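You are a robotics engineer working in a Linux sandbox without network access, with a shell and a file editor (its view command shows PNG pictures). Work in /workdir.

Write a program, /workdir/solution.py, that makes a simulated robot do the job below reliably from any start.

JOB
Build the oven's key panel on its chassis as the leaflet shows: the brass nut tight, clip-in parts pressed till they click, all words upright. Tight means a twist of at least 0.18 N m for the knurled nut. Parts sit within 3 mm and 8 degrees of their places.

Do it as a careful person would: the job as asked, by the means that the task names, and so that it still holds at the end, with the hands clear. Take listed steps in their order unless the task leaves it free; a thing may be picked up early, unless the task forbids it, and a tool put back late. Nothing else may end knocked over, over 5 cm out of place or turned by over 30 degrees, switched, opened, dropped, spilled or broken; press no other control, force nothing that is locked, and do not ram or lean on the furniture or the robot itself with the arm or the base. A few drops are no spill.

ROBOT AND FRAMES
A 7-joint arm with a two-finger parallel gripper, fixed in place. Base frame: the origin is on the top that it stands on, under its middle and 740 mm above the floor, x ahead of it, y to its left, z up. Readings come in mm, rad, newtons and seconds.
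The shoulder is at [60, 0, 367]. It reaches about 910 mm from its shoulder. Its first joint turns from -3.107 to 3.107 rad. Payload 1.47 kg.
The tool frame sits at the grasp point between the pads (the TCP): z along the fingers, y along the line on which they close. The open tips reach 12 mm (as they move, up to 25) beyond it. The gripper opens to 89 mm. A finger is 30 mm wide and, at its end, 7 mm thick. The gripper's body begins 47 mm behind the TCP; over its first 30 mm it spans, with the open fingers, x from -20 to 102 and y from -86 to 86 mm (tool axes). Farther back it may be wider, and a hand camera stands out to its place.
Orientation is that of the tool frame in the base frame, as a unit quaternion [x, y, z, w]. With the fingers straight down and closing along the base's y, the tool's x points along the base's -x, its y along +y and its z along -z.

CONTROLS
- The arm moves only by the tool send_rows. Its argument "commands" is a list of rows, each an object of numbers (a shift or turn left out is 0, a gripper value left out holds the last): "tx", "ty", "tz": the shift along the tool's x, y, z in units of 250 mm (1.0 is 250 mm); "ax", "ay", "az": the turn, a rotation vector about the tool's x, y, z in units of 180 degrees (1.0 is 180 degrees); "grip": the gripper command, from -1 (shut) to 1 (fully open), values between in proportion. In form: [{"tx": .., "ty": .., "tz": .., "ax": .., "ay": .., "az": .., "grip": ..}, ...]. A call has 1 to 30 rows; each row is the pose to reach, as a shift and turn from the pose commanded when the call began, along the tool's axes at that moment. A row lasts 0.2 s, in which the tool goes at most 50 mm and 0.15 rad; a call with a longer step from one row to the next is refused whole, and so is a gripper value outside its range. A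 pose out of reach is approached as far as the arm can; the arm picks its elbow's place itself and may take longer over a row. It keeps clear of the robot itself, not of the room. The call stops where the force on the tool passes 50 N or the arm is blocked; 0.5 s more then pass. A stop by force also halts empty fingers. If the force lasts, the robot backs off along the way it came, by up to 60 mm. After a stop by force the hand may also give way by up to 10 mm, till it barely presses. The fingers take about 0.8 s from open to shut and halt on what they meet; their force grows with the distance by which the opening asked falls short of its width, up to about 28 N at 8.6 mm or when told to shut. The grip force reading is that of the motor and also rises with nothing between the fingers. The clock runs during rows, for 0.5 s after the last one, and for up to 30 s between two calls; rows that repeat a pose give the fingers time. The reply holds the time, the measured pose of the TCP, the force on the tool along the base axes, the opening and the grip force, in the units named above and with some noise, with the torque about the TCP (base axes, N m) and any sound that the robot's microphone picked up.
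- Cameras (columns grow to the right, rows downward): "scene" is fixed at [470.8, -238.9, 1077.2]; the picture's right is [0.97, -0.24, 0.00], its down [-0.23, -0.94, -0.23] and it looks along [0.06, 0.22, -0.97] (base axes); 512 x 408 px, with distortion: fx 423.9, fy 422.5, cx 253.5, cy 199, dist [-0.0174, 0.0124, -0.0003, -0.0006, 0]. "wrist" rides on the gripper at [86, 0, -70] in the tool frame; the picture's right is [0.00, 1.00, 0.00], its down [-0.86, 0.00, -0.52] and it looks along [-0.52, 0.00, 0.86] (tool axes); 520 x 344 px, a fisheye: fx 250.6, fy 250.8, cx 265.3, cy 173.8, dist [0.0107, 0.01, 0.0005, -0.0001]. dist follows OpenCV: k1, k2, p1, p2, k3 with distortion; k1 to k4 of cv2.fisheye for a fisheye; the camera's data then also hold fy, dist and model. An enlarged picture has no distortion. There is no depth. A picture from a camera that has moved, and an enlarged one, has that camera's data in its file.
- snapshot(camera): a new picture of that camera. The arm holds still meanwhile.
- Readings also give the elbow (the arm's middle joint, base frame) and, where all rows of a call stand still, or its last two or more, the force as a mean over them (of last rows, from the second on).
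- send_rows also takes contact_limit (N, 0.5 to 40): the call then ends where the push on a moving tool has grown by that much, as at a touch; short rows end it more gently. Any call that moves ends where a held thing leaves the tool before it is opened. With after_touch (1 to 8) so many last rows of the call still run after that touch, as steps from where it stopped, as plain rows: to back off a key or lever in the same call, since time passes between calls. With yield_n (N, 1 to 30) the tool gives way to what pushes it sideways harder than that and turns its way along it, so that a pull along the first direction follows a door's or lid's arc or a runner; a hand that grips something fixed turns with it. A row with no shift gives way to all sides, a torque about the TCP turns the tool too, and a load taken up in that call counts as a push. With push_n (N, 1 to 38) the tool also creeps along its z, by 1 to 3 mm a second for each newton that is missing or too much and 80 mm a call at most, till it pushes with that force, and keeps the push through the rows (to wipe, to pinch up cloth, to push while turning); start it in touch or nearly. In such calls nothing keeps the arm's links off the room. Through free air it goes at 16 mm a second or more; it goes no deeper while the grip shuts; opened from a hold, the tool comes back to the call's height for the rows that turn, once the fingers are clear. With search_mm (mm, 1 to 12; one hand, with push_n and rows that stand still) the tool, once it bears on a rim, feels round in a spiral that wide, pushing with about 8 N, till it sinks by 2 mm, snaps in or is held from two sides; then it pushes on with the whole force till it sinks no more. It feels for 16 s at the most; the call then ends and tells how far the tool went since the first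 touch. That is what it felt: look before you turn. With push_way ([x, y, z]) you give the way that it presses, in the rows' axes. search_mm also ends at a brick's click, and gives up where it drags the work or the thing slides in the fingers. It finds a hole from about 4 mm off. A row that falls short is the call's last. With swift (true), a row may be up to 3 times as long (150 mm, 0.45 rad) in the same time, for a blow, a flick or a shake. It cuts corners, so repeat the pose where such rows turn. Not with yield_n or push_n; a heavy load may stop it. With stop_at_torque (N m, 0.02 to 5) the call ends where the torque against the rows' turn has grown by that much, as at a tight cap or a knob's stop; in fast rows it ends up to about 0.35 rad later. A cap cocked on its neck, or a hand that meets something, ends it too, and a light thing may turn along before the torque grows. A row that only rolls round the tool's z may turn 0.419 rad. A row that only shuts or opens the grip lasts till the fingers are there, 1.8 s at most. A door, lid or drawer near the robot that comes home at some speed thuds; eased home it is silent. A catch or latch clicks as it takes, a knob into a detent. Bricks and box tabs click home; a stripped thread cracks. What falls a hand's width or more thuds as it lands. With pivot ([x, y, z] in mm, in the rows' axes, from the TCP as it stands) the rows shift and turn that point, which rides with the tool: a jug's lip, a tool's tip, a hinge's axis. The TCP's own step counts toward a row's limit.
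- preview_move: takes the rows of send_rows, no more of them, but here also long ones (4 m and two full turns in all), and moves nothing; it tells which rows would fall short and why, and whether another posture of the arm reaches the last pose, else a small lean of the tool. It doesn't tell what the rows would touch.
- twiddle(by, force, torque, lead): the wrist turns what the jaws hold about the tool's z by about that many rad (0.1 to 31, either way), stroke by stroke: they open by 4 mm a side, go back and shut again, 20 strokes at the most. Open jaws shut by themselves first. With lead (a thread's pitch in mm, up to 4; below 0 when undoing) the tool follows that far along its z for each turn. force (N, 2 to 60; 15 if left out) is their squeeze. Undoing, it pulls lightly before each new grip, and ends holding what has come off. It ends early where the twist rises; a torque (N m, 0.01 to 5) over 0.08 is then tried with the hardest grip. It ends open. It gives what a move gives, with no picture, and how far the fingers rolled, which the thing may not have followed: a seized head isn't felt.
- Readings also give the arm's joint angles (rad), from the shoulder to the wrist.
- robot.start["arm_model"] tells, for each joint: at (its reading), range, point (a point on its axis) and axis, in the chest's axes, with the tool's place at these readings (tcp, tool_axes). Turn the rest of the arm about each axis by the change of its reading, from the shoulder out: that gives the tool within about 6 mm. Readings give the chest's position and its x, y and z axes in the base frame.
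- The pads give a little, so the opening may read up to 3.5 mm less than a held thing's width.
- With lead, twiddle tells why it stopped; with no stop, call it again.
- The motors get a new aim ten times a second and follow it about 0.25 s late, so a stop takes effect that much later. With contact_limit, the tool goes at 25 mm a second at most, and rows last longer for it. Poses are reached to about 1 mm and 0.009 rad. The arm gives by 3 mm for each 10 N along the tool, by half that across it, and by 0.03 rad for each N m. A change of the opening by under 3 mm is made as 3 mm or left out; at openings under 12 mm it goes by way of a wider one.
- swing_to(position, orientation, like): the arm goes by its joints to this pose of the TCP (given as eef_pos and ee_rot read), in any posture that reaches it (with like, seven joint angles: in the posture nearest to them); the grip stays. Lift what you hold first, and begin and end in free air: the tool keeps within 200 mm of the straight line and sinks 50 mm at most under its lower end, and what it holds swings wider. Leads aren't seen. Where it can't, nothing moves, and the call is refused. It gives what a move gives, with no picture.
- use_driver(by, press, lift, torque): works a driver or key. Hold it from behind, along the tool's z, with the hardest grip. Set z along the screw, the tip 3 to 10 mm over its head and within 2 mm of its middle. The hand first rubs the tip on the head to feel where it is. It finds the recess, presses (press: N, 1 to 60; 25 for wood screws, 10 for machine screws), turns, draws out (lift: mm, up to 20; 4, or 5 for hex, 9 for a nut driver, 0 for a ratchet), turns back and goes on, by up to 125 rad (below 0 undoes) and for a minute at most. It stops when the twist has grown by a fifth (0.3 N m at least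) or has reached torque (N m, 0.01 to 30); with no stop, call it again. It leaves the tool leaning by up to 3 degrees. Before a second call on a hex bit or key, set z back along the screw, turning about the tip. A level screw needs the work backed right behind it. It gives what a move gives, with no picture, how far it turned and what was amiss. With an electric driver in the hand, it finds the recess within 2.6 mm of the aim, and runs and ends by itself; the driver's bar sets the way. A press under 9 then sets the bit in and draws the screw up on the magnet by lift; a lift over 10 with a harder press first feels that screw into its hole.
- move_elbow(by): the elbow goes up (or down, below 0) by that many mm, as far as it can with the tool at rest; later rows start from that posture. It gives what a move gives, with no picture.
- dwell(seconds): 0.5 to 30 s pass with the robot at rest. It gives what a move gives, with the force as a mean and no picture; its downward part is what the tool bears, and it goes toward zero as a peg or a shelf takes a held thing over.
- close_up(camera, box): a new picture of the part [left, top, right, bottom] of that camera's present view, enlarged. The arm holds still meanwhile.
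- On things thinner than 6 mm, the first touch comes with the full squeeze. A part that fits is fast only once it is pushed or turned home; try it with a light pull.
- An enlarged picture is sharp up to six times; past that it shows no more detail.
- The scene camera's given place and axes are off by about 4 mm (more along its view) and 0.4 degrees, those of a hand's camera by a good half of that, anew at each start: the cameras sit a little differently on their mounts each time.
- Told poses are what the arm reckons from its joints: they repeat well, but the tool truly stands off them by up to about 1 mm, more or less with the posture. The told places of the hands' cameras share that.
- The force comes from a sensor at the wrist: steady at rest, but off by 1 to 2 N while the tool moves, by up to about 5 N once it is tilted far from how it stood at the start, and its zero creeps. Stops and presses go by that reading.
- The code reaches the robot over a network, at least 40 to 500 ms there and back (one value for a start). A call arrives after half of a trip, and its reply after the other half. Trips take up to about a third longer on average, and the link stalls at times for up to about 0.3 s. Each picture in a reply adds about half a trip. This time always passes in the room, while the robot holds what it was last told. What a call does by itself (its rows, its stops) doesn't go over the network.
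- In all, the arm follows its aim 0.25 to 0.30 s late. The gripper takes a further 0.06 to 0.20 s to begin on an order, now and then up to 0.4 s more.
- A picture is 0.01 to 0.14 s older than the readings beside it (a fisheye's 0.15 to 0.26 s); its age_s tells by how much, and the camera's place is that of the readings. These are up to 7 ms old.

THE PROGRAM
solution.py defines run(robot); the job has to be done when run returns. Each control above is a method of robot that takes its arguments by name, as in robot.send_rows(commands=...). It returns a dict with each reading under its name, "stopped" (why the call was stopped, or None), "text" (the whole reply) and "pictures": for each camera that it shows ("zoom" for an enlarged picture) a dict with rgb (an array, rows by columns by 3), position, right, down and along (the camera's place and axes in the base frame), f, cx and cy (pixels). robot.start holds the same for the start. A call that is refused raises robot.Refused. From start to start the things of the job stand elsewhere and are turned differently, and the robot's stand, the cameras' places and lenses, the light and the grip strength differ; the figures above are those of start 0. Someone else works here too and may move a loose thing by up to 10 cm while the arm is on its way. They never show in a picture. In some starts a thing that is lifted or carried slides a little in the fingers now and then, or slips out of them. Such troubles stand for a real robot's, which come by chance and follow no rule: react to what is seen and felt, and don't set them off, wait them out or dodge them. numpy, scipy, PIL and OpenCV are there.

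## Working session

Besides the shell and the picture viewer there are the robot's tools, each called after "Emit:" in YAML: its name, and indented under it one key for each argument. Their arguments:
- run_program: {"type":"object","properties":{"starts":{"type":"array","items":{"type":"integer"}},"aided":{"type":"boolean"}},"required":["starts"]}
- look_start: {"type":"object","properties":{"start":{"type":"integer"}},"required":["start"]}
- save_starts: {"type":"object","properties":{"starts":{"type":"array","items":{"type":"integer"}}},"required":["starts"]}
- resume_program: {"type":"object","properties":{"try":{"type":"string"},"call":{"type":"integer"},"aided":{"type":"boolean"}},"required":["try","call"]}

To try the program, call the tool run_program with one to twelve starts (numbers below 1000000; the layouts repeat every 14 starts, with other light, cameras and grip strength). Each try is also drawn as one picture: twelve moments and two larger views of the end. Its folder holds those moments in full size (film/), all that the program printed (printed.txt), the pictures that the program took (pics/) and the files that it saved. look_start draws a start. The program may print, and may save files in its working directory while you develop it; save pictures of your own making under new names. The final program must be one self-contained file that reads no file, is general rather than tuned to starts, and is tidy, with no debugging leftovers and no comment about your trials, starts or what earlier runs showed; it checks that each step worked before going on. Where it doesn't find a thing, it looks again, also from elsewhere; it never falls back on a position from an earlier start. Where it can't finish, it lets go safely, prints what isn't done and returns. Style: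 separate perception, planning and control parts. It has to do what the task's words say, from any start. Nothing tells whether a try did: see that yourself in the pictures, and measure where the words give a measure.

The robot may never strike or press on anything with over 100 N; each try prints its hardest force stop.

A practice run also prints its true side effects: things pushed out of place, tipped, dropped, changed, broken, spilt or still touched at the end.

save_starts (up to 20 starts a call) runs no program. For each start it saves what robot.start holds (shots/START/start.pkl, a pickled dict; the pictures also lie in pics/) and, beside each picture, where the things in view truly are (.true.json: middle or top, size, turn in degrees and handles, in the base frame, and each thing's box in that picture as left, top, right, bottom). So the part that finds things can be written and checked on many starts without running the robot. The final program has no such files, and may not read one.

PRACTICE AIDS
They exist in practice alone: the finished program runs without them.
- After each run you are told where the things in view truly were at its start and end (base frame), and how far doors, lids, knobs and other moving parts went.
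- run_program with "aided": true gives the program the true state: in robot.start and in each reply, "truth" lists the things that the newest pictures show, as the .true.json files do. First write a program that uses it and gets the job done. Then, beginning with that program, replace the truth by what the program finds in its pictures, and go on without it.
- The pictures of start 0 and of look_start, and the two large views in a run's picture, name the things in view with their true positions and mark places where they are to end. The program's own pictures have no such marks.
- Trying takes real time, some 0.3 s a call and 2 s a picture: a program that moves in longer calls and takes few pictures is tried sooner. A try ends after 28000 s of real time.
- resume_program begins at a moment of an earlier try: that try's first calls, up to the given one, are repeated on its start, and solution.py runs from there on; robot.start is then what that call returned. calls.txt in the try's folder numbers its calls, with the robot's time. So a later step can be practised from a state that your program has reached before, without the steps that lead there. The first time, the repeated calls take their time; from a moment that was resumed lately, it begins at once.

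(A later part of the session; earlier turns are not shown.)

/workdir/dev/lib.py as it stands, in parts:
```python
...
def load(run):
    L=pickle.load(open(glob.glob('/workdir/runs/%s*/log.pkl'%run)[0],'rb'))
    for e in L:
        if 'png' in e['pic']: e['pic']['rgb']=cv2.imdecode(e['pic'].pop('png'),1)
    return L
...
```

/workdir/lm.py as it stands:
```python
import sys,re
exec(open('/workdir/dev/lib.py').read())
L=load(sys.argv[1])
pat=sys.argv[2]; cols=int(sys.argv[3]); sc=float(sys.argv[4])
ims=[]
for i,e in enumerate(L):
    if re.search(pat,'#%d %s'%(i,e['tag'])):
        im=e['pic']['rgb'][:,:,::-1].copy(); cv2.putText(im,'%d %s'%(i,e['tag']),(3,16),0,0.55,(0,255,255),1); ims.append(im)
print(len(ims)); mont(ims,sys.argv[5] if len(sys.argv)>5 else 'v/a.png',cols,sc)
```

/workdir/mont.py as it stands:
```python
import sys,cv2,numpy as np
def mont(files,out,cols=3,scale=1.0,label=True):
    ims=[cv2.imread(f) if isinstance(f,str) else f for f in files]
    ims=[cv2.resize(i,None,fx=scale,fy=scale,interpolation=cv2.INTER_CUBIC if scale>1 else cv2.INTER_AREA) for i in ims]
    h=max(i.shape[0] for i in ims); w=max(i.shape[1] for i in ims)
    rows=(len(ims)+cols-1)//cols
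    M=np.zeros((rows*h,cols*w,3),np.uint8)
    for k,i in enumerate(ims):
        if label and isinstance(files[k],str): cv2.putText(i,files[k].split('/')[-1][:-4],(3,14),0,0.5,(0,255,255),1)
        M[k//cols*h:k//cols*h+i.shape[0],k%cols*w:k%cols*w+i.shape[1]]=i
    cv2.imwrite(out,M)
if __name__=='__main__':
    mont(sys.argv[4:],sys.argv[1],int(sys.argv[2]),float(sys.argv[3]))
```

```bash
cd /workdir; grep -v -E '^ *[0-9]+ (swing_to|send_rows|dwell|close_up|snapshot)' runs/014_start26/trace.txt | grep -v '^==' | cut -c1-230
```

```text
corr [-0.39  3.26 -0.45] [ 0.1  -0.13 -0.14] chassis [499.89 113.68  24.  ] [0.1  0.04 0.05]
missing []
grasp beeper direct False cost 16.4 open 24 [-0.52  0.68  0.7   2.44 -0.42  1.23 -2.75]
  sight q 0.54 True [-0.3  -0.51] 0.0
  shut q 0.15 True [ 0.01  0.09 -0.21] [ 0.04 -0.12 -0.12]
grasp beeper direct True cost 0.7 open 24 [-0.04 -0.08  0.    2.95 -0.    0.27 -2.92]
  sight q 0.60 True [-0.11  0.79] 0.0
  shut q 0.53 True [ 0.87  0.39 -0.36] [-0.1   0.13  0.06]
  hand 0.79 0.59 [-0.08  0.37 -0.22] [-0.    0.28  0.  ]
  hand 0.83 0.59 [-0.5   0.36 -0.75] [0.   0.14 0.  ]
  base 0.68 0.08 [-0.25 -0.16  0.07]
  >> touch [-0.42 -0.07  2.41] [-0.13  0.12 -0.01] [-0.4 -0.1  0.1] []
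  >> push 12 [-0.68 -0.23 -0.39] [-0.25  0.   -0.01] [-4.68 -0.85 10.85] ['snap']
  >> ease [-0.68 -0.17 -0.39] [-0.13  0.   -0.13] [-2.5  0.5  4.1] ['snap']
  >> open [-0.78 -0.17 -0.49] [-0.13  0.   -0.01] [-0.01  0.03  0.27] ['snap']
  done 0.68 0.77 [ 0.05  0.16 -0.2 ] [ 0.13 -0.31  0.  ] ['snap']
grasp switch board direct True cost 0.2 open 57 [0.22 0.03 0.   2.85 0.   0.26 0.28]
  sight q 0.76 True [-0.72 -0.75] 0.0
  shut q 0.71 True [-0.22 -0.37  0.05] [-0.11  0.12  0.16]
  hand 0.76 0.80 [0.26 0.15 0.28] [ 0.09  0.07 -0.03]
  hand 0.77 0.80 [0.34 0.15 0.38] [ 0.09  0.02 -0.03]
  base 0.86 0.17 [-0.02  0.02  0.04]
  >> touch [0.09 0.25 1.58] [ 0.2  -0.15  0.15] [-0.6  0.   0.8] []
  >> push 12 [0.08 0.25 1.28] [-0.03 -0.15  0.04] [-5.06 -1.61 11.34] []
  >> push 20 [-0.12  0.25  0.38] [-0.03 -0.15  0.04] [-8.78 -2.88 19.05] ['snap']
  >> ease [-0.22  0.15  0.38] [-0.03 -0.15  0.04] [-1.4 -0.3  2.9] ['snap']
  >> open [-0.02  0.05 -1.12] [-0.03 -0.15  0.04] [-0.18 -0.4   0.46] ['snap']
  done 0.85 1.00 [0.35 0.17 0.39] [-0.08 -0.21 -0.05] ['snap']
grasp display board direct False cost 12.2 open 76 [ 0.37 -0.11  0.    2.98 -0.07  0.48 -0.09]
  sight q 0.81 True [-1.31 -1.82] 2.6
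  shut q 0.61 True [-0.16 -0.44  0.12] [0.23 0.22 0.13]
grasp display board direct True cost 0.5 open 38 [ 0.22 -0.    0.    2.88 -0.    0.26  0.22]
  sight q 0.75 True [-0.89 -0.44] -0.1
  shut q 0.40 True [-0.25 -0.15 -0.37] [-0.12  0.11  0.38]
  hand 0.62 0.76 [-0.06 -0.13  0.13] [ 0.06  0.24 -0.05]
  hand 0.68 0.77 [-1.96 -0.08 -1.6 ] [0.06 2.41 0.03]
  base 0.80 0.08 [ 0.08 -0.15  0.05]
  >> touch [0.17 0.14 1.31] [ 0.07 -0.09  0.05] [-0.5 -0.3  0.7] []
  >> push 12 [0.12 0.14 1.11] [ 0.07 -0.2  -0.06] [-5.06 -2.36 11.36] []
  >> push 20 [0.17 0.24 0.91] [ 0.07 -0.09 -0.06] [-8.7  -4.12 19.45] []
  >> push 28 [-0.48 -0.06  0.11] [ 0.07 -0.2  -0.06] [-11.66  -5.7   26.92] ['snap']
  >> ease [-0.48 -0.16  0.11] [ 0.07 -0.2  -0.06] [-3.2 -1.5  7.6] ['snap']
  >> open [-0.43 -0.16  0.01] [ 0.07 -0.09 -0.06] [0.07 0.17 0.32] ['snap']
  done 0.82 1.00 [0.3  0.1  0.21] [ 0.35  0.   -0.03] ['snap']
grasp scale ring direct False cost 13.6 open 56 [ 0.13  1.09  0.    1.3  -0.48  0.16  0.58]
  sight q 0.83 True [-0.32 -0.94] -0.0
  shut q 0.75 True [-0.13  0.09 -0.2 ] [-0.11  0.17 -0.04]
grasp scale ring direct True cost 1.2 open 56 [ 0.36  0.04  0.    2.84 -0.    0.26  0.63]
  sight q 0.57 True [-0.71  0.46] -0.0
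  shut q 0.40 True [-0.25 -0.27 -0.09] [-0.23  0.03  0.17]
  hand 0.62 0.81 [-0.13 -0.36  0.67] [ 0.    0.26 -0.  ]
  hand 0.74 0.81 [ 0.92 -0.38  1.81] [-0.03 -0.64 -0.  ]
  base 0.82 0.19 [-0.42  0.05  0.07]
  >> touch [ 0.11 -0.09  0.67] [ 0.14  0.04 -0.06] [-0.5  0.2  0.5] []
  >> push 8 [0.17 0.04 0.67] [ 0.07 -0.05 -0.07] [-3.58 -0.38  7.75] []
  >> ease [0.21 0.01 0.67] [ 0.14  0.04 -0.23] [-0.4  0.2  0.3] []
  >> open [0.21 0.01 0.67] [ 0.14  0.04 -0.06] [-0.28  0.17  0.11] []
  done 0.86 0.46 [-0.02  0.29  0.33] [-0.08 -0.14  0.  ] []
grasp left spring direct True cost 0.4 open 21 [0.94 0.09 0.   2.73 0.   0.32 1.99]
  sight q 0.51 True [-0.2  -0.86] 0.0
  shut q 0.40 True [ 0.83 -0.35 -0.39] [-0.26  0.02  0.1 ]
  hand 0.62 0.62 [ 0.26 -0.32 -0.1 ] [ 0.05 -0.05  0.  ]
  hand 0.60 0.69 [-4.61  0.11 -3.93] [-0.    9.71  0.  ]
  base 0.71 0.13 [-0.1   0.04  0.13]
  >> touch [-0.19 -0.06  8.26] [-0.11 -0.14  0.17] [-0.5  0.1  0.4] []
  >> push 8 [-0.39  0.04 -0.04] [-0.11 -0.14  0.17] [-2.76 -0.06  5.13] []
  >> ease [-0.39  0.04 -0.04] [-0.11 -0.14  0.17] [-3.   0.   5.6] []
  >> open [-0.39  0.04 -0.04] [-0.11 -0.14  0.17] [-0.26 -0.01  0.17] []
  done 0.69 0.75 [ 0.08  0.01 -0.47] [ 0.16 -0.3   0.  ] []
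grasp right spring direct True cost 0.1 open 21 [-0.12  0.37  0.    2.29 -0.    0.48 -0.12]
  sight q 0.05 True [-0.76  6.24] -0.0
grasp right spring direct True cost 0.2 open 21 [-0.19  0.24  0.    2.5  -0.    0.4  -0.45]
  sight q 0.51 True [-0.14 -0.73] 0.0
  shut q 0.17 True [0.83 0.32 0.21] [ 0.14 -0.21 -0.06]
  hand 0.58 0.60 [-0.08  0.14  0.02] [-0.01  0.01  0.  ]
  hand 0.60 0.60 [-3.67  0.32 -1.97] [ 0.02  9.22 -0.  ]
  base 0.75 0.11 [-0.19  0.14  0.12]
  >> touch [0.15 0.15 0.09] [-0.11  0.14 -0.23] [ 0.  -0.1  0.4] []
  >> push 8 [ 0.39 -0.02  0.1 ] [-0.22  0.02 -0.22] [-3.27 -0.03  7.76] []
  >> ease [ 0.45 -0.02  0.09] [-0.22  0.14 -0.22] [-1.2  0.1  3.1] []
  >> open [ 0.25 -0.41 -1.01] [-0.22  0.14  0.23] [-0.36 -0.02  1.1 ] []
  done 0.67 0.81 [-0.03  0.   -0.4 ] [ 0.1  -0.16  0.  ] []
grasp knurled nut direct True cost 0.4 open 35.5 [ 0.05  0.83  0.    1.49 -0.    0.82 -0.73]
  sight q 0.58 True [-0.38 -1.44] -0.0
  shut q 0.64 True [-0.33 -0.01  0.23] [-0.04  0.11 -0.14]
  hand 0.70 0.83 [-0.11  0.01  0.33] [-0.05  0.47  0.  ]
  hand 0.70 0.83 [0.2  0.02 0.7 ] [-0.04  0.56  0.  ]
  base 0.75 0.08 [ 0.05 -0.1   0.01]
  >> touch [0.2  0.24 8.89] [ 0.12 -0.08 -0.04] [-0.6  0.1  0.2] []
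  >> push [-0.2   0.14  6.99] [ 0.12 -0.08 -0.04] [-1.33 -0.12  2.42] []
205 twiddle   t=381.9 p=[499.7, 73.4, 61.8] F=[0.06, 0.24, 0.36] T=[-0.02, 0.02, 0.0] o=38.8 g=0 {'by': 31.0, 'force': 15, 'torque': 0.25, 'lead': 1.0} ['fingers rolled: 19.024', 'strokes: 7']
  >> twiddle [-0.38 -0.15  3.49] [   0.44   -1.25 -169.6 ] [0.06 0.24 0.36] []
['chest position: [0.1, -0.0, 366.8]', 'chest axes: [[1.0, 0.0, 0.0], [0.0, 1.0, 0.0], [0.0, 0.0, 1.0]]', 'fingers rolled: 19.024', 'strokes: 7'] {'stopped': None, 'fingers rolled': 19.024, 'strokes': 7, 'pictures': {}}
  done 0.31 0.48 [-0.01  0.41  0.86] [ 0.15 -0.01  0.  ] []
grasp key frame direct False cost 19.7 open 89.0 [-0.46 -0.1   0.    2.97  0.22  0.61  0.17]
  sight q 0.84 True [-0.46 -0.03] -0.1
  shut q 0.10 True [0.24 1.77 0.42] [2.35 0.1  6.21]
grasp key frame direct True cost 0.2 open 68 [ 0.18 -0.05  0.    2.94 -0.    0.25  0.18]
  sight q 0.14 True [4.12 2.85] 9.0
grasp key frame direct True cost 0.5 open 68 [ 0.19 -0.03  0.    2.92 -0.    0.25 -0.22]
  sight q 0.82 True [-0.81 -0.64] -0.0
  shut q 0.84 True [-0.01 -0.17  0.07] [0.11 0.02 0.12]
  hand 0.83 0.87 [0.24 0.16 0.52] [ 0.09  0.05 -0.02]
  hand 0.83 0.87 [0.28 0.16 0.57] [ 0.09  0.02 -0.02]
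  base 0.80 0.07 [-0.02  0.02  0.02]
  >> touch [-0.01  0.02  1.84] [ 0.1  -0.03  0.19] [0.2 0.  0.7] []
  >> push 12 [-0.01  0.06  0.64] [-0.01 -0.03  0.19] [-4.36 -1.41 10.73] ['snap']
  >> ease [-0.01  0.06  0.74] [-0.01 -0.03  0.19] [-0.7 -0.3  2.9] ['snap']
  >> open [ 0.19 -0.14 -0.26] [-0.01 -0.03  0.19] [-0.07  0.09  0.75] ['snap']
  done 0.89 0.90 [ 0.17 -0.23  0.6 ] [ 0.01 -0.11 -0.08] ['snap']
grasp display cover direct True cost 0.5 open 54 [ 0.72  0.21  0.    2.54 -0.    0.39  1.39]
  sight q 0.81 True [-0.27 -0.77] -0.0
  shut q 0.78 True [-0.4  -0.4  -0.04] [-0.07  0.15 -0.02]
  hand 0.74 0.86 [ 0.19 -0.07  0.78] [ 0.07  0.02 -0.08]
  hand 0.76 0.86 [ 0.26 -0.07  0.88] [ 0.06 -0.02 -0.08]
  base 0.71 0.03 [-0.04  0.11  0.02]
  >> touch [-0.09  0.11  1.89] [-0.08 -0.02  0.04] [-0.4 -0.1  0.9] []
  >> push 12 [-0.05  0.28  1.69] [ 0.04 -0.13  0.04] [-5.   -2.52 11.28] []
  >> push 20 [-0.02  0.21  1.48] [-0.08 -0.25  0.04] [-8.57 -4.29 19.39] []
  >> push 28 [-0.05 -0.35  0.48] [-0.19 -0.13  0.16] [-11.91  -5.82  26.55] ['snap']
  >> ease [-0.05 -0.29  0.48] [-0.08 -0.13  0.16] [-3.4 -1.4  7.6] ['snap']
  >> open [-0.09 -0.39  0.49] [-0.08 -0.02  0.16] [-0.16 -0.02  0.5 ] ['snap']
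  done 0.78 0.90 [ 0.11 -0.21  0.45] [ 0.07 -0.19 -0.03] ['snap']
grasp blue cap direct True cost 0.3 open 24 [ 0.28  0.73  0.    1.65 -0.    0.76  1.08]
  sight q 0.83 True [-0.56  0.03] -1.0
  shut q 0.21 True [0.16 0.43 0.14] [-0.26 -0.01  0.1 ]
  hand 0.72 0.34 [ 0.11 -0.   -0.3 ] [-0.   -0.13 -0.01]
  hand 0.92 0.34 [ 0.03 -0.   -0.6 ] [-0.01 -1.58 -0.01]
  base 0.77 0.31 [0.36 0.09 0.1 ]
  >> touch [0.19 0.38 3.75] [-0.08  0.04 -0.29] [-0.3 -0.2  0.8] []
  >> push 12 [-0.01  0.41  3.46] [-0.2   0.04 -0.18] [-5.18 -1.68 11.72] []
  >> push 20 [-0.41  0.31  3.36] [-0.2   0.04 -0.18] [-8.9  -3.32 19.71] []
  >> push 28 [-0.89  0.11  2.16] [-0.2  -0.07 -0.06] [-12.4   -4.65  27.51] []
  >> push 36 [-0.39 -0.76 -4.34] [-0.31 -0.07 -0.18] [-13.48  -6.05  32.55] ['snap']
  >> ease [-0.44 -0.79 -4.35] [-0.2   0.16 -0.18] [-3.8 -2.2  9.8] ['snap']
  >> open [-0.34 -0.72 -4.35] [-0.08  0.16 -0.18] [-0.36  0.02  0.34] ['snap']
  done 0.31 0.63 [-0.05 -0.1  -3.9 ] [-0.09 -0.02 -0.31] ['snap']
grasp orange cap direct True cost 0.3 open 24 [ 0.06  0.56  0.    1.95 -0.    0.63 -0.18]
  sight q 0.78 True [-0.23 -0.41] 1.5
  shut q -0.03 True [ 0.74 -1.05  0.24] [-0.1  -0.13 -0.13]
  hand 0.36 0.41 [ 0.14 -0.07  0.3 ] [0.   0.   0.02]
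  hand 0.75 0.41 [ 0.8  -0.11  1.03] [ 0.  -0.1 -0. ]
  base 0.86 0.28 [ 0.71 -0.74  0.01]
  >> touch [0.36 0.56 4.78] [ 0.11  0.03 -0.08] [-0.3  0.   0.9] []
  >> push 12 [0.26 0.76 4.48] [ 0.11  0.03 -0.08] [-4.08 -0.3  11.18] []
  >> push 20 [-0.08  1.43 -0.32] [ 0.22 -0.2  -0.19] [-7.41 -0.93 17.99] ['snap']
  >> ease [-0.04  1.33 -0.32] [ 0.22  0.03 -0.19] [-3.6  1.   8.2] ['snap']
  >> open [ 0.03  1.36 -0.32] [ 0.11  0.15 -0.08] [-0.05  0.2   0.36] ['snap']
  done 0.34 0.71 [-0.3   0.15  0.16] [0.05 0.21 0.17] ['snap']
grasp yellow cap direct True cost 0.3 open 24 [-0.13  0.59  0.    1.9  -0.    0.65 -0.31]
  sight q 0.78 True [-0.91 -0.72] -2.9
  shut q -0.16 True [0.83 0.01 0.04] [-0.01  0.11  0.12]
  hand 0.83 0.34 [ 0.13  0.   -0.21] [ 0.01 -0.09  0.01]
  hand 0.97 0.34 [ 0.43 -0.   -0.22] [ 0.01 -2.73  0.01]
  base 0.80 0.27 [-0.09 -0.08  0.04]
  >> touch [0.11 0.37 3.73] [ 0.03 -0.1  -0.03] [-0.6  0.1  1. ] []
  >> push 12 [0.01 0.37 3.43] [ 0.03 -0.1   0.09] [-5.69 -1.66 11.46] []
  >> push 20 [-0.46 -0.23 -1.17] [ 0.03 -0.21 -0.03] [-8.41 -2.76 17.16] ['snap']
  >> ease [-0.42 -0.23 -1.07] [ 0.03  0.01 -0.03] [ 0.6  0.3 -1.9] ['snap']
  >> open [-0.22 -0.13  0.33] [ 0.03  0.01 -0.03] [ 0.14  0.09 -0.44] ['snap']
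  done 0.89 0.71 [-0.12  0.17 -0.  ] [0.04 0.24 0.06] ['snap']
grasp white cap direct True cost 0.4 open 24 [0.46 0.94 0.   1.27 0.   0.93 0.58]
  sight q 0.69 True [-0.63 -1.19] 0.6
  shut q -0.28 True [0.2  0.01 0.24] [ 0.23 -0.01  0.06]
  hand 0.74 0.34 [-0.69 -0.   -0.05] [ 0.   -0.16  0.  ]
  hand 0.97 0.34 [-0.77  0.   -0.32] [ 0.   -1.62  0.  ]
  base 0.71 0.20 [-0.26 -0.03  0.03]
  >> touch [ 0.34 -0.23  4.18] [ 0.02  0.07 -0.03] [0.  0.1 0.7] []
  >> push 12 [-0.23 -0.03  3.89] [ 0.02 -0.05 -0.03] [-5.18 -1.23 11.8 ] []
  >> push 20 [-0.81 -0.33 -1.21] [ 0.02 -0.16  0.08] [-8.02 -2.8  17.95] ['snap']
  >> ease [-0.81 -0.43 -1.21] [ 0.02 -0.16  0.08] [-3.7 -1.9  7. ] ['snap']
  >> open [-0.86 -0.43 -1.22] [ 0.02  0.07 -0.03] [-0.05  0.    0.43] ['snap']
  done 0.80 0.71 [ 0.27 -0.1  -0.34] [-0.16  0.16 -0.21] ['snap']
grasp purple cap direct False cost 12.1 open 24 [ 0.36  1.04  0.    1.19  0.18  0.69 -0.58]
  sight q 0.88 True [-0.24 -1.3 ] 1.5
  shut q -0.32 True [0.25 0.02 0.4 ] [0.15 0.11 0.4 ]
grasp purple cap direct True cost 0.2 open 24 [ 0.4   0.78  0.    1.56 -0.    0.8   0.4 ]
  sight q 0.78 True [-0.1  -0.23] 0.5
  shut q -0.11 True [0.37 0.14 0.44] [-0.11 -0.   -0.01]
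  hand 0.66 0.34 [-0.34  0.   -0.18] [ 0.   -0.12  0.01]
  hand 0.90 0.34 [-0.69  0.   -0.7 ] [ 0.01 -1.06  0.01]
  base 0.77 0.17 [ 0.08 -0.02  0.01]
  >> touch [-0.05  0.08  3.52] [0.13 0.07 0.06] [-0.3 -0.1  0.9] []
  >> push 12 [-0.35  0.21  3.12] [0.02 0.07 0.06] [-5.36 -1.5  11.37] []
  >> push 20 [-0.35  0.41  2.82] [0.02 0.07 0.06] [-9.1  -2.8  19.35] []
  >> push 28 [-0.43 -0.09 -2.98] [ 0.02 -0.04 -0.06] [-11.15  -3.41  25.01] ['snap']
  >> ease [-0.43 -0.02 -3.08] [ 0.13 -0.04 -0.06] [-4.2 -1.3 10.3] ['snap']
  >> open [-0.75 -0.32 -3.08] [0.13 0.07 0.06] [-0.06  0.06  0.34] ['snap']
  done 0.54 0.63 [-0.1  -0.01 -3.15] [ 0.06 -0.02  0.33] ['snap']
grasp black cap direct True cost 0.6 open 24 [-0.07  0.81  0.    1.51 -0.    0.83 -1.01]
  sight q 0.90 True [-0.29 -0.87] -1.1
  shut q 0.24 True [ 0.49 -0.87  0.14] [-0.1  -0.05  0.34]
  hand 0.55 0.41 [ 0.04  0.01 -0.21] [0.   0.1  0.01]
  hand 0.77 0.60 [ 1.43 -0.08 -7.11] [0.   8.09 0.01]
  base 0.87 0.17 [-0.18 -0.12 -0.01]
  >> touch [ 1.07  0.57 -1.32] [ 0.21  0.03 -0.09] [0.4 0.1 0.1] []
  >> push 12 [ 1.68  0.65 -2.44] [ 0.33 -0.08 -0.08] [-3.16 -0.34 10.62] []
  >> push 20 [ 1.82  0.67 -3.36] [ 0.21 -0.31 -0.09] [-5.87 -1.38 18.19] []
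  >> push 28 [ 2.52  0.57 -6.86] [ 0.21 -0.31 -0.09] [-9.16 -2.42 24.5 ] []
  >> push 36 [ 4.8   0.87 -9.25] [ 0.21 -0.2  -0.09] [-13.42  -3.25  32.75] ['snap']
  >> ease [ 4.78  0.77 -9.24] [ 0.21 -0.08 -0.09] [-1.   0.1  9.5] ['snap']
  >> open [ 4.6   0.67 -9.05] [ 0.21 -0.2  -0.09] [-0.14 -0.55  1.04] ['snap']
  done 0.00 0.00 [ 0.01 -0.02 -9.25] [0. 0. 0.] ['snap']
grasp START key direct True cost 0.7 open 26 [ 0.01  1.13  0.    0.91  0.    1.1  -0.59]
  sight q 0.87 True [-0.32 -1.03] -0.4
  shut q 0.37 True [ 0.29 -0.18  0.11] [ 0.03 -0.11 -0.19]
  hand 0.81 0.40 [0.09 0.07 0.25] [0.01 0.11 0.02]
  hand 0.92 0.40 [0.58 0.07 0.75] [ 0.01 -0.71  0.02]
  base 0.70 0.08 [ 0.03 -0.12  0.07]
  >> touch [-0.09  0.05  4.24] [ 0.02 -0.07 -0.13] [-0.7  0.   1.1] []
  >> push 12 [-0.76  0.05  0.24] [ 0.02 -0.19 -0.13] [-5.62  0.37  9.84] ['snap']
  >> ease [-0.76  0.05  0.24] [ 0.02 -0.19 -0.13] [-3.3  0.8  4.4] ['snap']
  >> open [-0.79  0.09  0.24] [-0.09 -0.07 -0.13] [-0.01  0.07  0.51] ['snap']
  done 0.93 0.76 [-0.    0.14  1.04] [-0.06  0.23  0.18] ['snap']
grasp STOP key direct True cost 0.8 open 26 [ 0.15  0.6   0.    1.88 -0.    0.66  1.62]
  sight q 0.80 True [-0.   -0.61] -0.0
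  shut q 0.34 True [-0.4  -0.33  0.31] [-0.17  0.15  0.21]
  hand 0.78 0.52 [ 0.36 -0.38 -0.  ] [ 0.02 -0.24 -0.01]
  hand 0.86 0.52 [ 0.72 -0.39  0.33] [ 0.03 -0.94 -0.01]
  base 0.61 0.07 [ 0.15 -0.11  0.12]
  >> touch [ 0.01 -0.22  4.2 ] [0.02 0.36 0.19] [-0.7 -0.3  1.4] []
  >> push 12 [-0.7  -0.32  0.19] [0.02 0.02 0.19] [-5.28 -0.02  9.56] ['snap']
  >> ease [-0.63 -0.32  0.19] [0.02 0.13 0.19] [-3.4  0.6  4.3] ['snap']
  >> open [-0.56 -0.32  0.2 ] [0.02 0.25 0.19] [-0.02 -0.2   0.67] ['snap']
  done 0.90 0.76 [-0.01  0.07  0.71] [ 0.01 -0.09 -0.15] ['snap']
grasp OPEN key direct True cost 0.4 open 36 [-0.18  0.04  0.    2.79 -0.    0.31 -0.75]
  sight q 0.85 True [-0.95 -0.11] 0.5
  shut q 0.52 True [ 0.22 -0.08  0.55] [-0.03  0.11 -0.  ]
  hand 0.79 0.60 [ 0.2  -0.18  0.48] [-0.    0.35 -0.09]
  hand 0.84 0.60 [ 0.5  -0.2   0.85] [ 0.    0.03 -0.1 ]
  base 0.73 0.09 [-0.16 -0.    0.05]
  >> touch [-0.24 -0.06  1.53] [-0.17  0.04 -0.09] [ 0.2 -0.1  1.3] []
  >> push 12 [-0.38 -0.36  0.63] [-0.17 -0.19  0.03] [-3.77 -0.11 10.76] ['snap']
  >> ease [-0.38 -0.36  0.63] [-0.17 -0.19  0.03] [-0.4  0.   3.6] ['snap']
  >> open [-0.38 -0.36 -0.57] [-0.17 -0.19  0.03] [-0.01  0.09  1.54] ['snap']
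  done 0.89 1.00 [ 0.41 -0.18  1.39] [-0.01  0.09 -0.  ] ['snap']
grasp timer knob direct True cost 0.6 open 46 [ 0.22  0.98  0.    1.21 -0.    0.96 -1.09]
  sight q 0.62 True [-0.24 -0.95] -0.0
  shut q 0.28 True [0.35 0.34 0.44] [-0.09 -0.07 -0.04]
  hand 0.47 0.58 [ 0.45  0.35 -0.42] [ 0.02  0.23 -0.  ]
  hand 0.67 0.63 [-1.15  0.26 -1.7 ] [-0.02  1.42  0.  ]
  base 0.60 0.07 [ 0.14 -0.26  0.02]
  >> touch [ 0.03 -0.16  0.02] [-0.01  0.19 -0.04] [ 0.  -0.2  1.1] []
  >> push 12 [ 2.2  -0.46 -4.18] [-0.01  0.3  -0.04] [-1.87 -0.86  8.99] []
  >> push 20 [ 2.73 -0.16 -5.48] [-0.02  0.53  0.08] [-4.97 -1.91 18.41] []
  >> push 28 [ 3.97 -0.09 -8.28] [ 0.1   0.42 -0.04] [-7.7  -2.04 26.25] []
  >> push 36 [  6.17   0.24 -16.98] [-0.02  0.76  0.08] [-7.4  -2.27 29.95] []
  >> ease [  5.63   0.11 -16.99] [0.1  0.87 0.08] [ 3.8 -0.4  5.5] []
  >> open [  5.73   0.01 -16.99] [0.1  0.87 0.08] [ 0.38 -0.09  0.5 ] []
  done 0.19 0.70 [  0.54  -0.51 -17.15] [ 0.16  0.11 -0.  ] []
```

```bash
cd /workdir; ls runs/014_start26 runs/014_start26/film; tail -25 runs/014_start26/trace.txt | cut -c1-250; python3 lm.py 014_start26 'knob|nut' 4 0.9
```

```text
runs/014_start26:
calls.txt
film
film.png
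log.pkl
pics
printed.txt
solution.py
state0.pkl
state1.pkl
state10.pkl
state11.pkl
state12.pkl
state13.pkl
state14.pkl
state15.pkl
state16.pkl
state17.pkl
state18.pkl
state19.pkl
state2.pkl
state3.pkl
state4.pkl
state5.pkl
state6.pkl
state7.pkl
state8.pkl
state9.pkl
trace.txt

runs/014_start26/film:
00_0s.png
01_23s.png
02_65s.png
03_90s.png
04_112s.png
05_160s.png
06_199s.png
07_280s.png
08_402s.png
09_497s.png
10_684s.png
11_758s.png
452 swing_to  t=739.5 p=[499.8, 73.6, 148.7] F=[-0.2, -0.4, 0.3] T=[0.05, 0.01, 0.0] o=36.7 g=27  
453 send_rows t=740.8 p=[500.6, 74.0, 93.8] F=[0.1, 0.0, 0.5] T=[0.01, 0.02, -0.01] o=36.7 g=28  
454 close_up #103 hover timer knob
  hand 0.47 0.58 [ 0.45  0.35 -0.42] [ 0.02  0.23 -0.  ]
  hand 0.67 0.63 [-1.15  0.26 -1.7 ] [-0.02  1.42  0.  ]
  base 0.60 0.07 [ 0.14 -0.26  0.02]
455 send_rows t=744.2 p=[500.7, 72.9, 75.4] F=[0.0, -0.2, 1.1] T=[0.02, 0.08, 0.0] o=36.7 g=28 {'contact_limit': 4} ["stopped in row 12: the force on the tool changed by as much as was asked; the commanded pose now lies on the row's line, as far alon
  >> touch [ 0.03 -0.16  0.02] [-0.01  0.19 -0.04] [ 0.  -0.2  1.1] []
456 send_rows t=746.3 p=[502.8, 72.6, 71.2] F=[-1.87, -0.86, 8.99] T=[0.0, 0.14, 0.03] o=36.7 g=27 {'push_n': 12} 
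  >> push 12 [ 2.2  -0.46 -4.18] [-0.01  0.3  -0.04] [-1.87 -0.86  8.99] []
457 send_rows t=748.4 p=[503.2, 72.9, 69.9] F=[-4.97, -1.91, 18.41] T=[0.04, 0.15, 0.02] o=36.4 g=28 {'push_n': 20} 
  >> push 20 [ 2.73 -0.16 -5.48] [-0.02  0.53  0.08] [-4.97 -1.91 18.41] []
458 send_rows t=750.5 p=[504.5, 72.9, 67.1] F=[-7.7, -2.04, 26.25] T=[0.01, 0.31, 0.02] o=36.0 g=28 {'push_n': 28} 
  >> push 28 [ 3.97 -0.09 -8.28] [ 0.1   0.42 -0.04] [-7.7  -2.04 26.25] []
459 send_rows t=752.6 p=[506.5, 73.3, 58.4] F=[-7.4, -2.27, 29.95] T=[-0.04, 0.2, 0.01] o=35.5 g=28 {'push_n': 36} 
  >> push 36 [  6.17   0.24 -16.98] [-0.02  0.76  0.08] [-7.4  -2.27 29.95] []
460 send_rows t=753.7 p=[505.9, 73.1, 58.4] F=[3.8, -0.4, 5.5] T=[0.02, 0.0, -0.01] o=35.5 g=28  
  >> ease [  5.63   0.11 -16.99] [0.1  0.87 0.08] [ 3.8 -0.4  5.5] []
461 send_rows t=755.2 p=[506.0, 73.0, 58.4] F=[0.38, -0.09, 0.5] T=[0.02, 0.07, 0.0] o=40.0 g=0  
  >> open [  5.73   0.01 -16.99] [0.1  0.87 0.08] [ 0.38 -0.09  0.5 ] []
462 send_rows t=756.7 p=[500.8, 72.9, 99.5] F=[0.3, -0.1, 0.5] T=[0.02, 0.06, 0.01] o=40.0 g=0  
463 close_up #104 done timer knob
  done 0.19 0.70 [  0.54  -0.51 -17.15] [ 0.16  0.11 -0.  ] []
464 send_rows t=757.9 p=[499.4, 73.0, 129.4] F=[-0.2, 0.2, 0.5] T=[-0.02, -0.02, -0.01] o=40.0 g=0  
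== state 19 call 464
8
```

View /workdir/v/a.png

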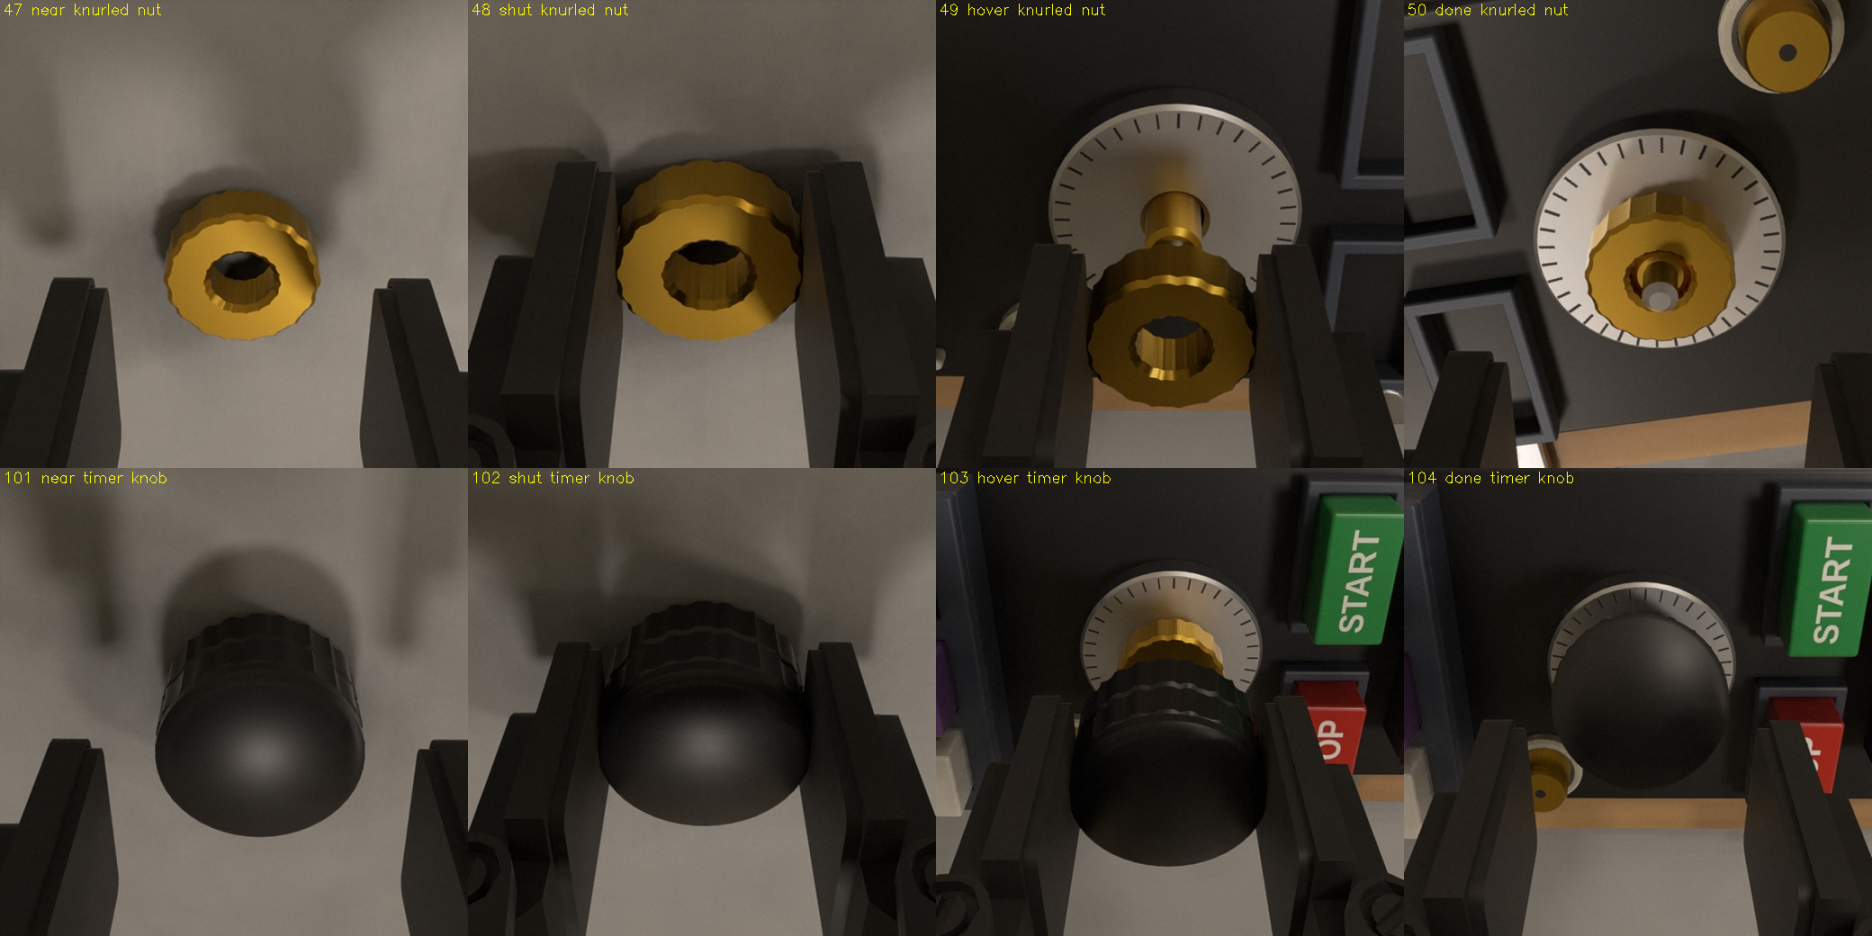

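```bash
cd /workdir; grep -h -B2 -A3 ' twiddle ' runs/013*/trace.txt runs/014_start15/trace.txt runs/014_start16/trace.txt | cut -c1-330; for s in 15 16 18 20 27; do echo; echo START $s; tail -9 runs/014_start$s/trace.txt | cut -c1-300; done; ls start0/pics shots 2>/dev/null | head -30
```

```text
223 send_rows t=350.5 p=[549.8, -26.9, 65.8] F=[0.2, 0.0, 0.2] T=[0.04, 0.01, 0.0] o=25.9 g=28 {'contact_limit': 4} ["stopped in row 8: the force on the tool changed by as much as was asked; the commanded pose now lies on the row's line, as far along as the tool got"]
  >> touch [-0.09 -0.06  6.11] [-0.02  0.14  0.19] [0.2 0.  0.2] 
224 twiddle   t=391.8 p=[550.1, -26.9, 63.9] F=[-0.22, 0.01, -0.08] T=[0.02, 0.02, 0.0] o=38.7 g=0 {'by': 12.0, 'force': 15, 'torque': 0.25, 'lead': 1.0} ['fingers rolled: 12.008', 'strokes: 5']
  >> twiddle [-0.56  0.64  4.2 ] [ -0.07   0.68 147.81] [-0.22  0.01 -0.08] 
225 twiddle   t=441.4 p=[549.8, -27.0, 63.2] F=[-0.11, -0.04, -0.03] T=[0.01, -0.01, 0.0] o=38.7 g=0 {'by': 12.0, 'force': 15, 'torque': 0.25, 'lead': 1.0} ['fingers rolled: 12.008', 'strokes: 5']
  >> twiddle [-0.95  0.25  3.5 ] [ -0.13   0.52 115.56] [-0.11 -0.04 -0.03] 
226 twiddle   t=491.7 p=[550.1, -26.5, 62.5] F=[-0.08, 0.18, 0.28] T=[-0.01, -0.03, 0.0] o=38.7 g=0 {'by': 12.0, 'force': 15, 'torque': 0.25, 'lead': 1.0} ['fingers rolled: 12.008', 'strokes: 5']
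  >> twiddle [-0.76  0.2   2.82] [-0.91  0.42 83.43] [-0.08  0.18  0.28] 
227 send_rows t=493.0 p=[550.1, -26.6, 62.5] F=[-0.11, 0.16, 0.31] T=[-0.01, 0.0, -0.01] o=29.6 g=0  
  >> open [-0.76  0.1   2.82] [-0.91  0.42 83.43] [-0.11  0.16  0.31] 
228 send_rows t=494.6 p=[549.1, -26.2, 92.7] F=[0.1, 0.2, 0.3] T=[-0.03, 0.01, -0.01] o=29.6 g=0  
--
194 send_rows t=317.0 p=[450.3, 73.6, 65.6] F=[-0.84, 0.05, 1.76] T=[0.02, 0.01, 0.01] o=25.6 g=28 {'push_n': 4} 
  >> push [-0.29  0.33  7.35] [0.16 0.17 0.13] [-0.84  0.05  1.76] []
195 twiddle   t=380.4 p=[451.1, 74.5, 60.7] F=[0.09, -0.18, 0.51] T=[0.03, -0.02, 0.0] o=38.4 g=0 {'by': 31.0, 'force': 15, 'torque': 0.25, 'lead': 1.0} ['fingers rolled: 19.024', 'strokes: 7']
  >> twiddle [-0.07  1.09  2.45] [   1.07   -1.01 -168.73] [ 0.09 -0.18  0.51] []
['chest position: [-0.1, 0.1, 367.0]', 'chest axes: [[1.0, 0.0, 0.0], [0.0, 1.0, 0.0], [0.0, 0.0, 1.0]]', 'fingers rolled: 19.024', 'strokes: 7'] {'stopped': None, 'fingers rolled': 19.024, 'strokes': 7, 'pictures': {}}
196 send_rows t=382.0 p=[450.5, 74.5, 105.5] F=[0.3, -0.2, 0.1] T=[0.04, 0.05, 0.0] o=38.4 g=0  
197 close_up #48 done knurled nut

START 15
228 close_up #59 near key frame
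  sight q 0.77 True [ 1.22 -0.1 ] 0.1
229 send_rows t=434.6 p=[170.6, 37.2, 27.0] F=[0.0, 0.0, 0.2] T=[0.0, -0.01, 0.0] o=68.0 g=0 {'contact_limit': 5} 
230 send_rows t=436.6 p=[170.6, 37.3, 27.2] F=[0.16, 0.04, 0.46] T=[0.01, -0.02, -0.01] o=58.0 g=28  
231 close_up #60 shut key frame
  shut q 0.66 True [1.05 0.19 0.12] [ 0.04 -0.06  0.18]
232 send_rows t=438.7 p=[191.5, 39.0, 103.3] F=[0.3, 0.0, 0.1] T=[0.0, 0.03, 0.0] o=58.0 g=27  
SETBACK key frame swing_to was refused: it found no way there; nothing moved
== state 19 call 233

START 16
 81 close_up #23 near switch board
  sight q 0.69 True [-1.04  0.14] -0.0
 82 send_rows t=154.2 p=[177.3, 101.1, 27.4] F=[-0.2, 0.6, 0.1] T=[-0.11, -0.05, 0.01] o=56.7 g=0 {'contact_limit': 5} 
 83 send_rows t=156.3 p=[177.3, 101.1, 27.7] F=[-0.41, 0.71, 0.71] T=[-0.12, -0.1, 0.01] o=46.8 g=28  
 84 close_up #24 shut switch board
  shut q 0.60 True [-0.63 -0.18  0.03] [-0.01 -0.01  0.19]
 85 send_rows t=158.6 p=[190.6, 97.4, 105.8] F=[-0.5, 0.5, -0.2] T=[-0.1, -0.09, 0.01] o=46.8 g=28  
SETBACK switch board swing_to was refused: it found no way there; nothing moved
== state 19 call 86

START 18
 81 close_up #22 near switch board
  sight q 0.74 True [0.96 0.04] -1.4
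 82 send_rows t=121.4 p=[241.8, 143.0, 25.4] F=[0.2, -0.3, 0.6] T=[0.05, 0.02, -0.01] o=57.0 g=0 {'contact_limit': 5} 
 83 send_rows t=123.1 p=[241.8, 143.1, 25.6] F=[-0.1, -0.28, 0.68] T=[0.01, -0.02, 0.0] o=46.9 g=28  
 84 close_up #23 shut switch board
  shut q 0.55 True [ 1.25 -0.49  0.05] [ 0.06  0.1  -0.03]
 85 send_rows t=124.8 p=[241.0, 143.4, 106.1] F=[-0.4, -0.2, 0.3] T=[0.03, -0.05, -0.01] o=46.9 g=28  
SETBACK switch board swing_to was refused: it found no way there; nothing moved
== state 19 call 86

START 20
132 close_up #35 near right spring
  sight q 0.52 True [-1.25 -1.15] 0.0
133 send_rows t=201.2 p=[175.3, 48.3, 30.3] F=[0.1, -0.3, 0.4] T=[0.05, -0.01, 0.0] o=20.9 g=0 {'contact_limit': 5} 
134 send_rows t=202.6 p=[175.2, 48.3, 30.3] F=[-0.07, -0.28, 0.27] T=[0.02, -0.03, 0.0] o=10.3 g=28  
135 close_up #36 shut right spring
  shut q -0.12 True [0.61 0.58 0.84] [-0.24 -0.05 -0.09]
136 send_rows t=204.5 p=[188.5, 48.3, 108.0] F=[-0.2, -0.4, 0.1] T=[0.05, -0.04, -0.01] o=10.3 g=28  
SETBACK right spring swing_to was refused: it found no way there; nothing moved
== state 19 call 137

START 27
133 close_up #35 near right spring
  sight q 0.52 True [-0.28 -0.89] -0.0
134 send_rows t=186.8 p=[183.0, 12.9, 29.9] F=[0.5, 0.0, -0.1] T=[-0.01, 0.08, 0.0] o=20.8 g=0 {'contact_limit': 5} 
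135 send_rows t=188.0 p=[183.0, 12.8, 29.9] F=[0.59, -0.02, 0.03] T=[0.01, 0.08, 0.0] o=10.4 g=27  
136 close_up #36 shut right spring
  shut q 0.15 True [0.97 0.41 0.44] [ 0.22  0.07 -0.14]
137 send_rows t=189.5 p=[195.9, 12.8, 108.1] F=[0.5, -0.3, 0.1] T=[0.02, 0.06, 0.0] o=10.4 g=28  
SETBACK right spring swing_to was refused: it found no way there; nothing moved
== state 19 call 138
shots:
0
1
11
12
13
2
3
4
5
6
7
8
9

start0/pics:
000_scene.json
000_scene.png
000_wrist.json
000_wrist.png
```

```bash
cd /workdir; python3 - <<'E'
exec(open('dev/lib.py').read())
L=pickle.load(open('runs/008_start13/log.pkl','rb'))
print([(i,e.get('tag')) for i,e in enumerate(L)] if isinstance(L,list) else L.keys())
E
grep -n -i knob runs/014_start26/printed.txt | head; cat runs/014_start26/calls.txt | sed -n 200,210p
```

```text
[(0, 'open'), (1, 'open|hand'), (2, 'open|under'), (3, 'open|under'), (4, 'switch board|hand'), (5, 'switch board|under'), (6, 'switch board|under'), (7, 'display board|hand'), (8, 'display board|under'), (9, 'display board|under'), (10, 'key frame|hand'), (11, 'key frame|under'), (12, 'key frame|under'), (13, 'display cover|hand'), (14, 'display cover|under'), (15, 'display cover|under'), (16, 'timer knob|hand'), (17, 'timer knob|under'), (18, 'timer knob|under'), (19, 'thaw key cap|hand'), (20, 'thaw key cap|under'), (21, 'thaw key cap|under'), (22, 'round beeper|hand'), (23, 'round beeper|under'), (24, 'round beeper|under')]
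200 312.9 s swing_to
201 314.2 s send_rows
202 314.4 s close_up
203 317.5 s send_rows
204 319.2 s send_rows
205 381.9 s twiddle
206 383.4 s send_rows
207 383.6 s close_up
208 385.4 s send_rows
209 391.5 s swing_to
210 393.0 s send_rows
```

```bash
cd /workdir; python3 - <<'E'
exec(open('dev/lib.py').read())
L=load('008_start13')
ims=[L[i]['pic']['rgb'][:,:,::-1] for i in (16,17,18,20,21)]
ims=[np.clip((im/255.)**0.55*255,0,255).astype('u1') for im in ims]
mont(ims,'v/a.png',3,1.0)
E
sed -n 1,200p runs/014_start20/calls.txt | tail -5; python3 - <<'E'
import json,glob
d=json.load(open(glob.glob('/workdir/shots/0/pics/*scene*.true.json')[0]))
print(d if isinstance(d,dict) and len(str(d))<200 else [ {k:v for k,v in t.items() if k!='box'} for t in (d if isinstance(d,list) else d['things']) if 'knob' in t['name'] or 'nut' in t['name'] or 'chassis' in t['name']])
E
```

```text
132 198.6 s close_up
133 201.2 s send_rows
134 202.6 s send_rows
135 202.7 s close_up
136 204.5 s send_rows
[{'name': 'knurled nut', 'centre': [774.0, -69.0, 5.0], 'size': [26.0, 26.0, 9.0], 'yaw': -44.0, 'tilt': 0, 'foot_top_z': [0.0, 9.0]}, {'name': 'timer knob', 'centre': [748.0, 166.0, 11.0], 'size': [37.0, 37.0, 21.0], 'yaw': -39.0, 'tilt': 0, 'foot_top_z': [0.0, 21.0]}]
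```

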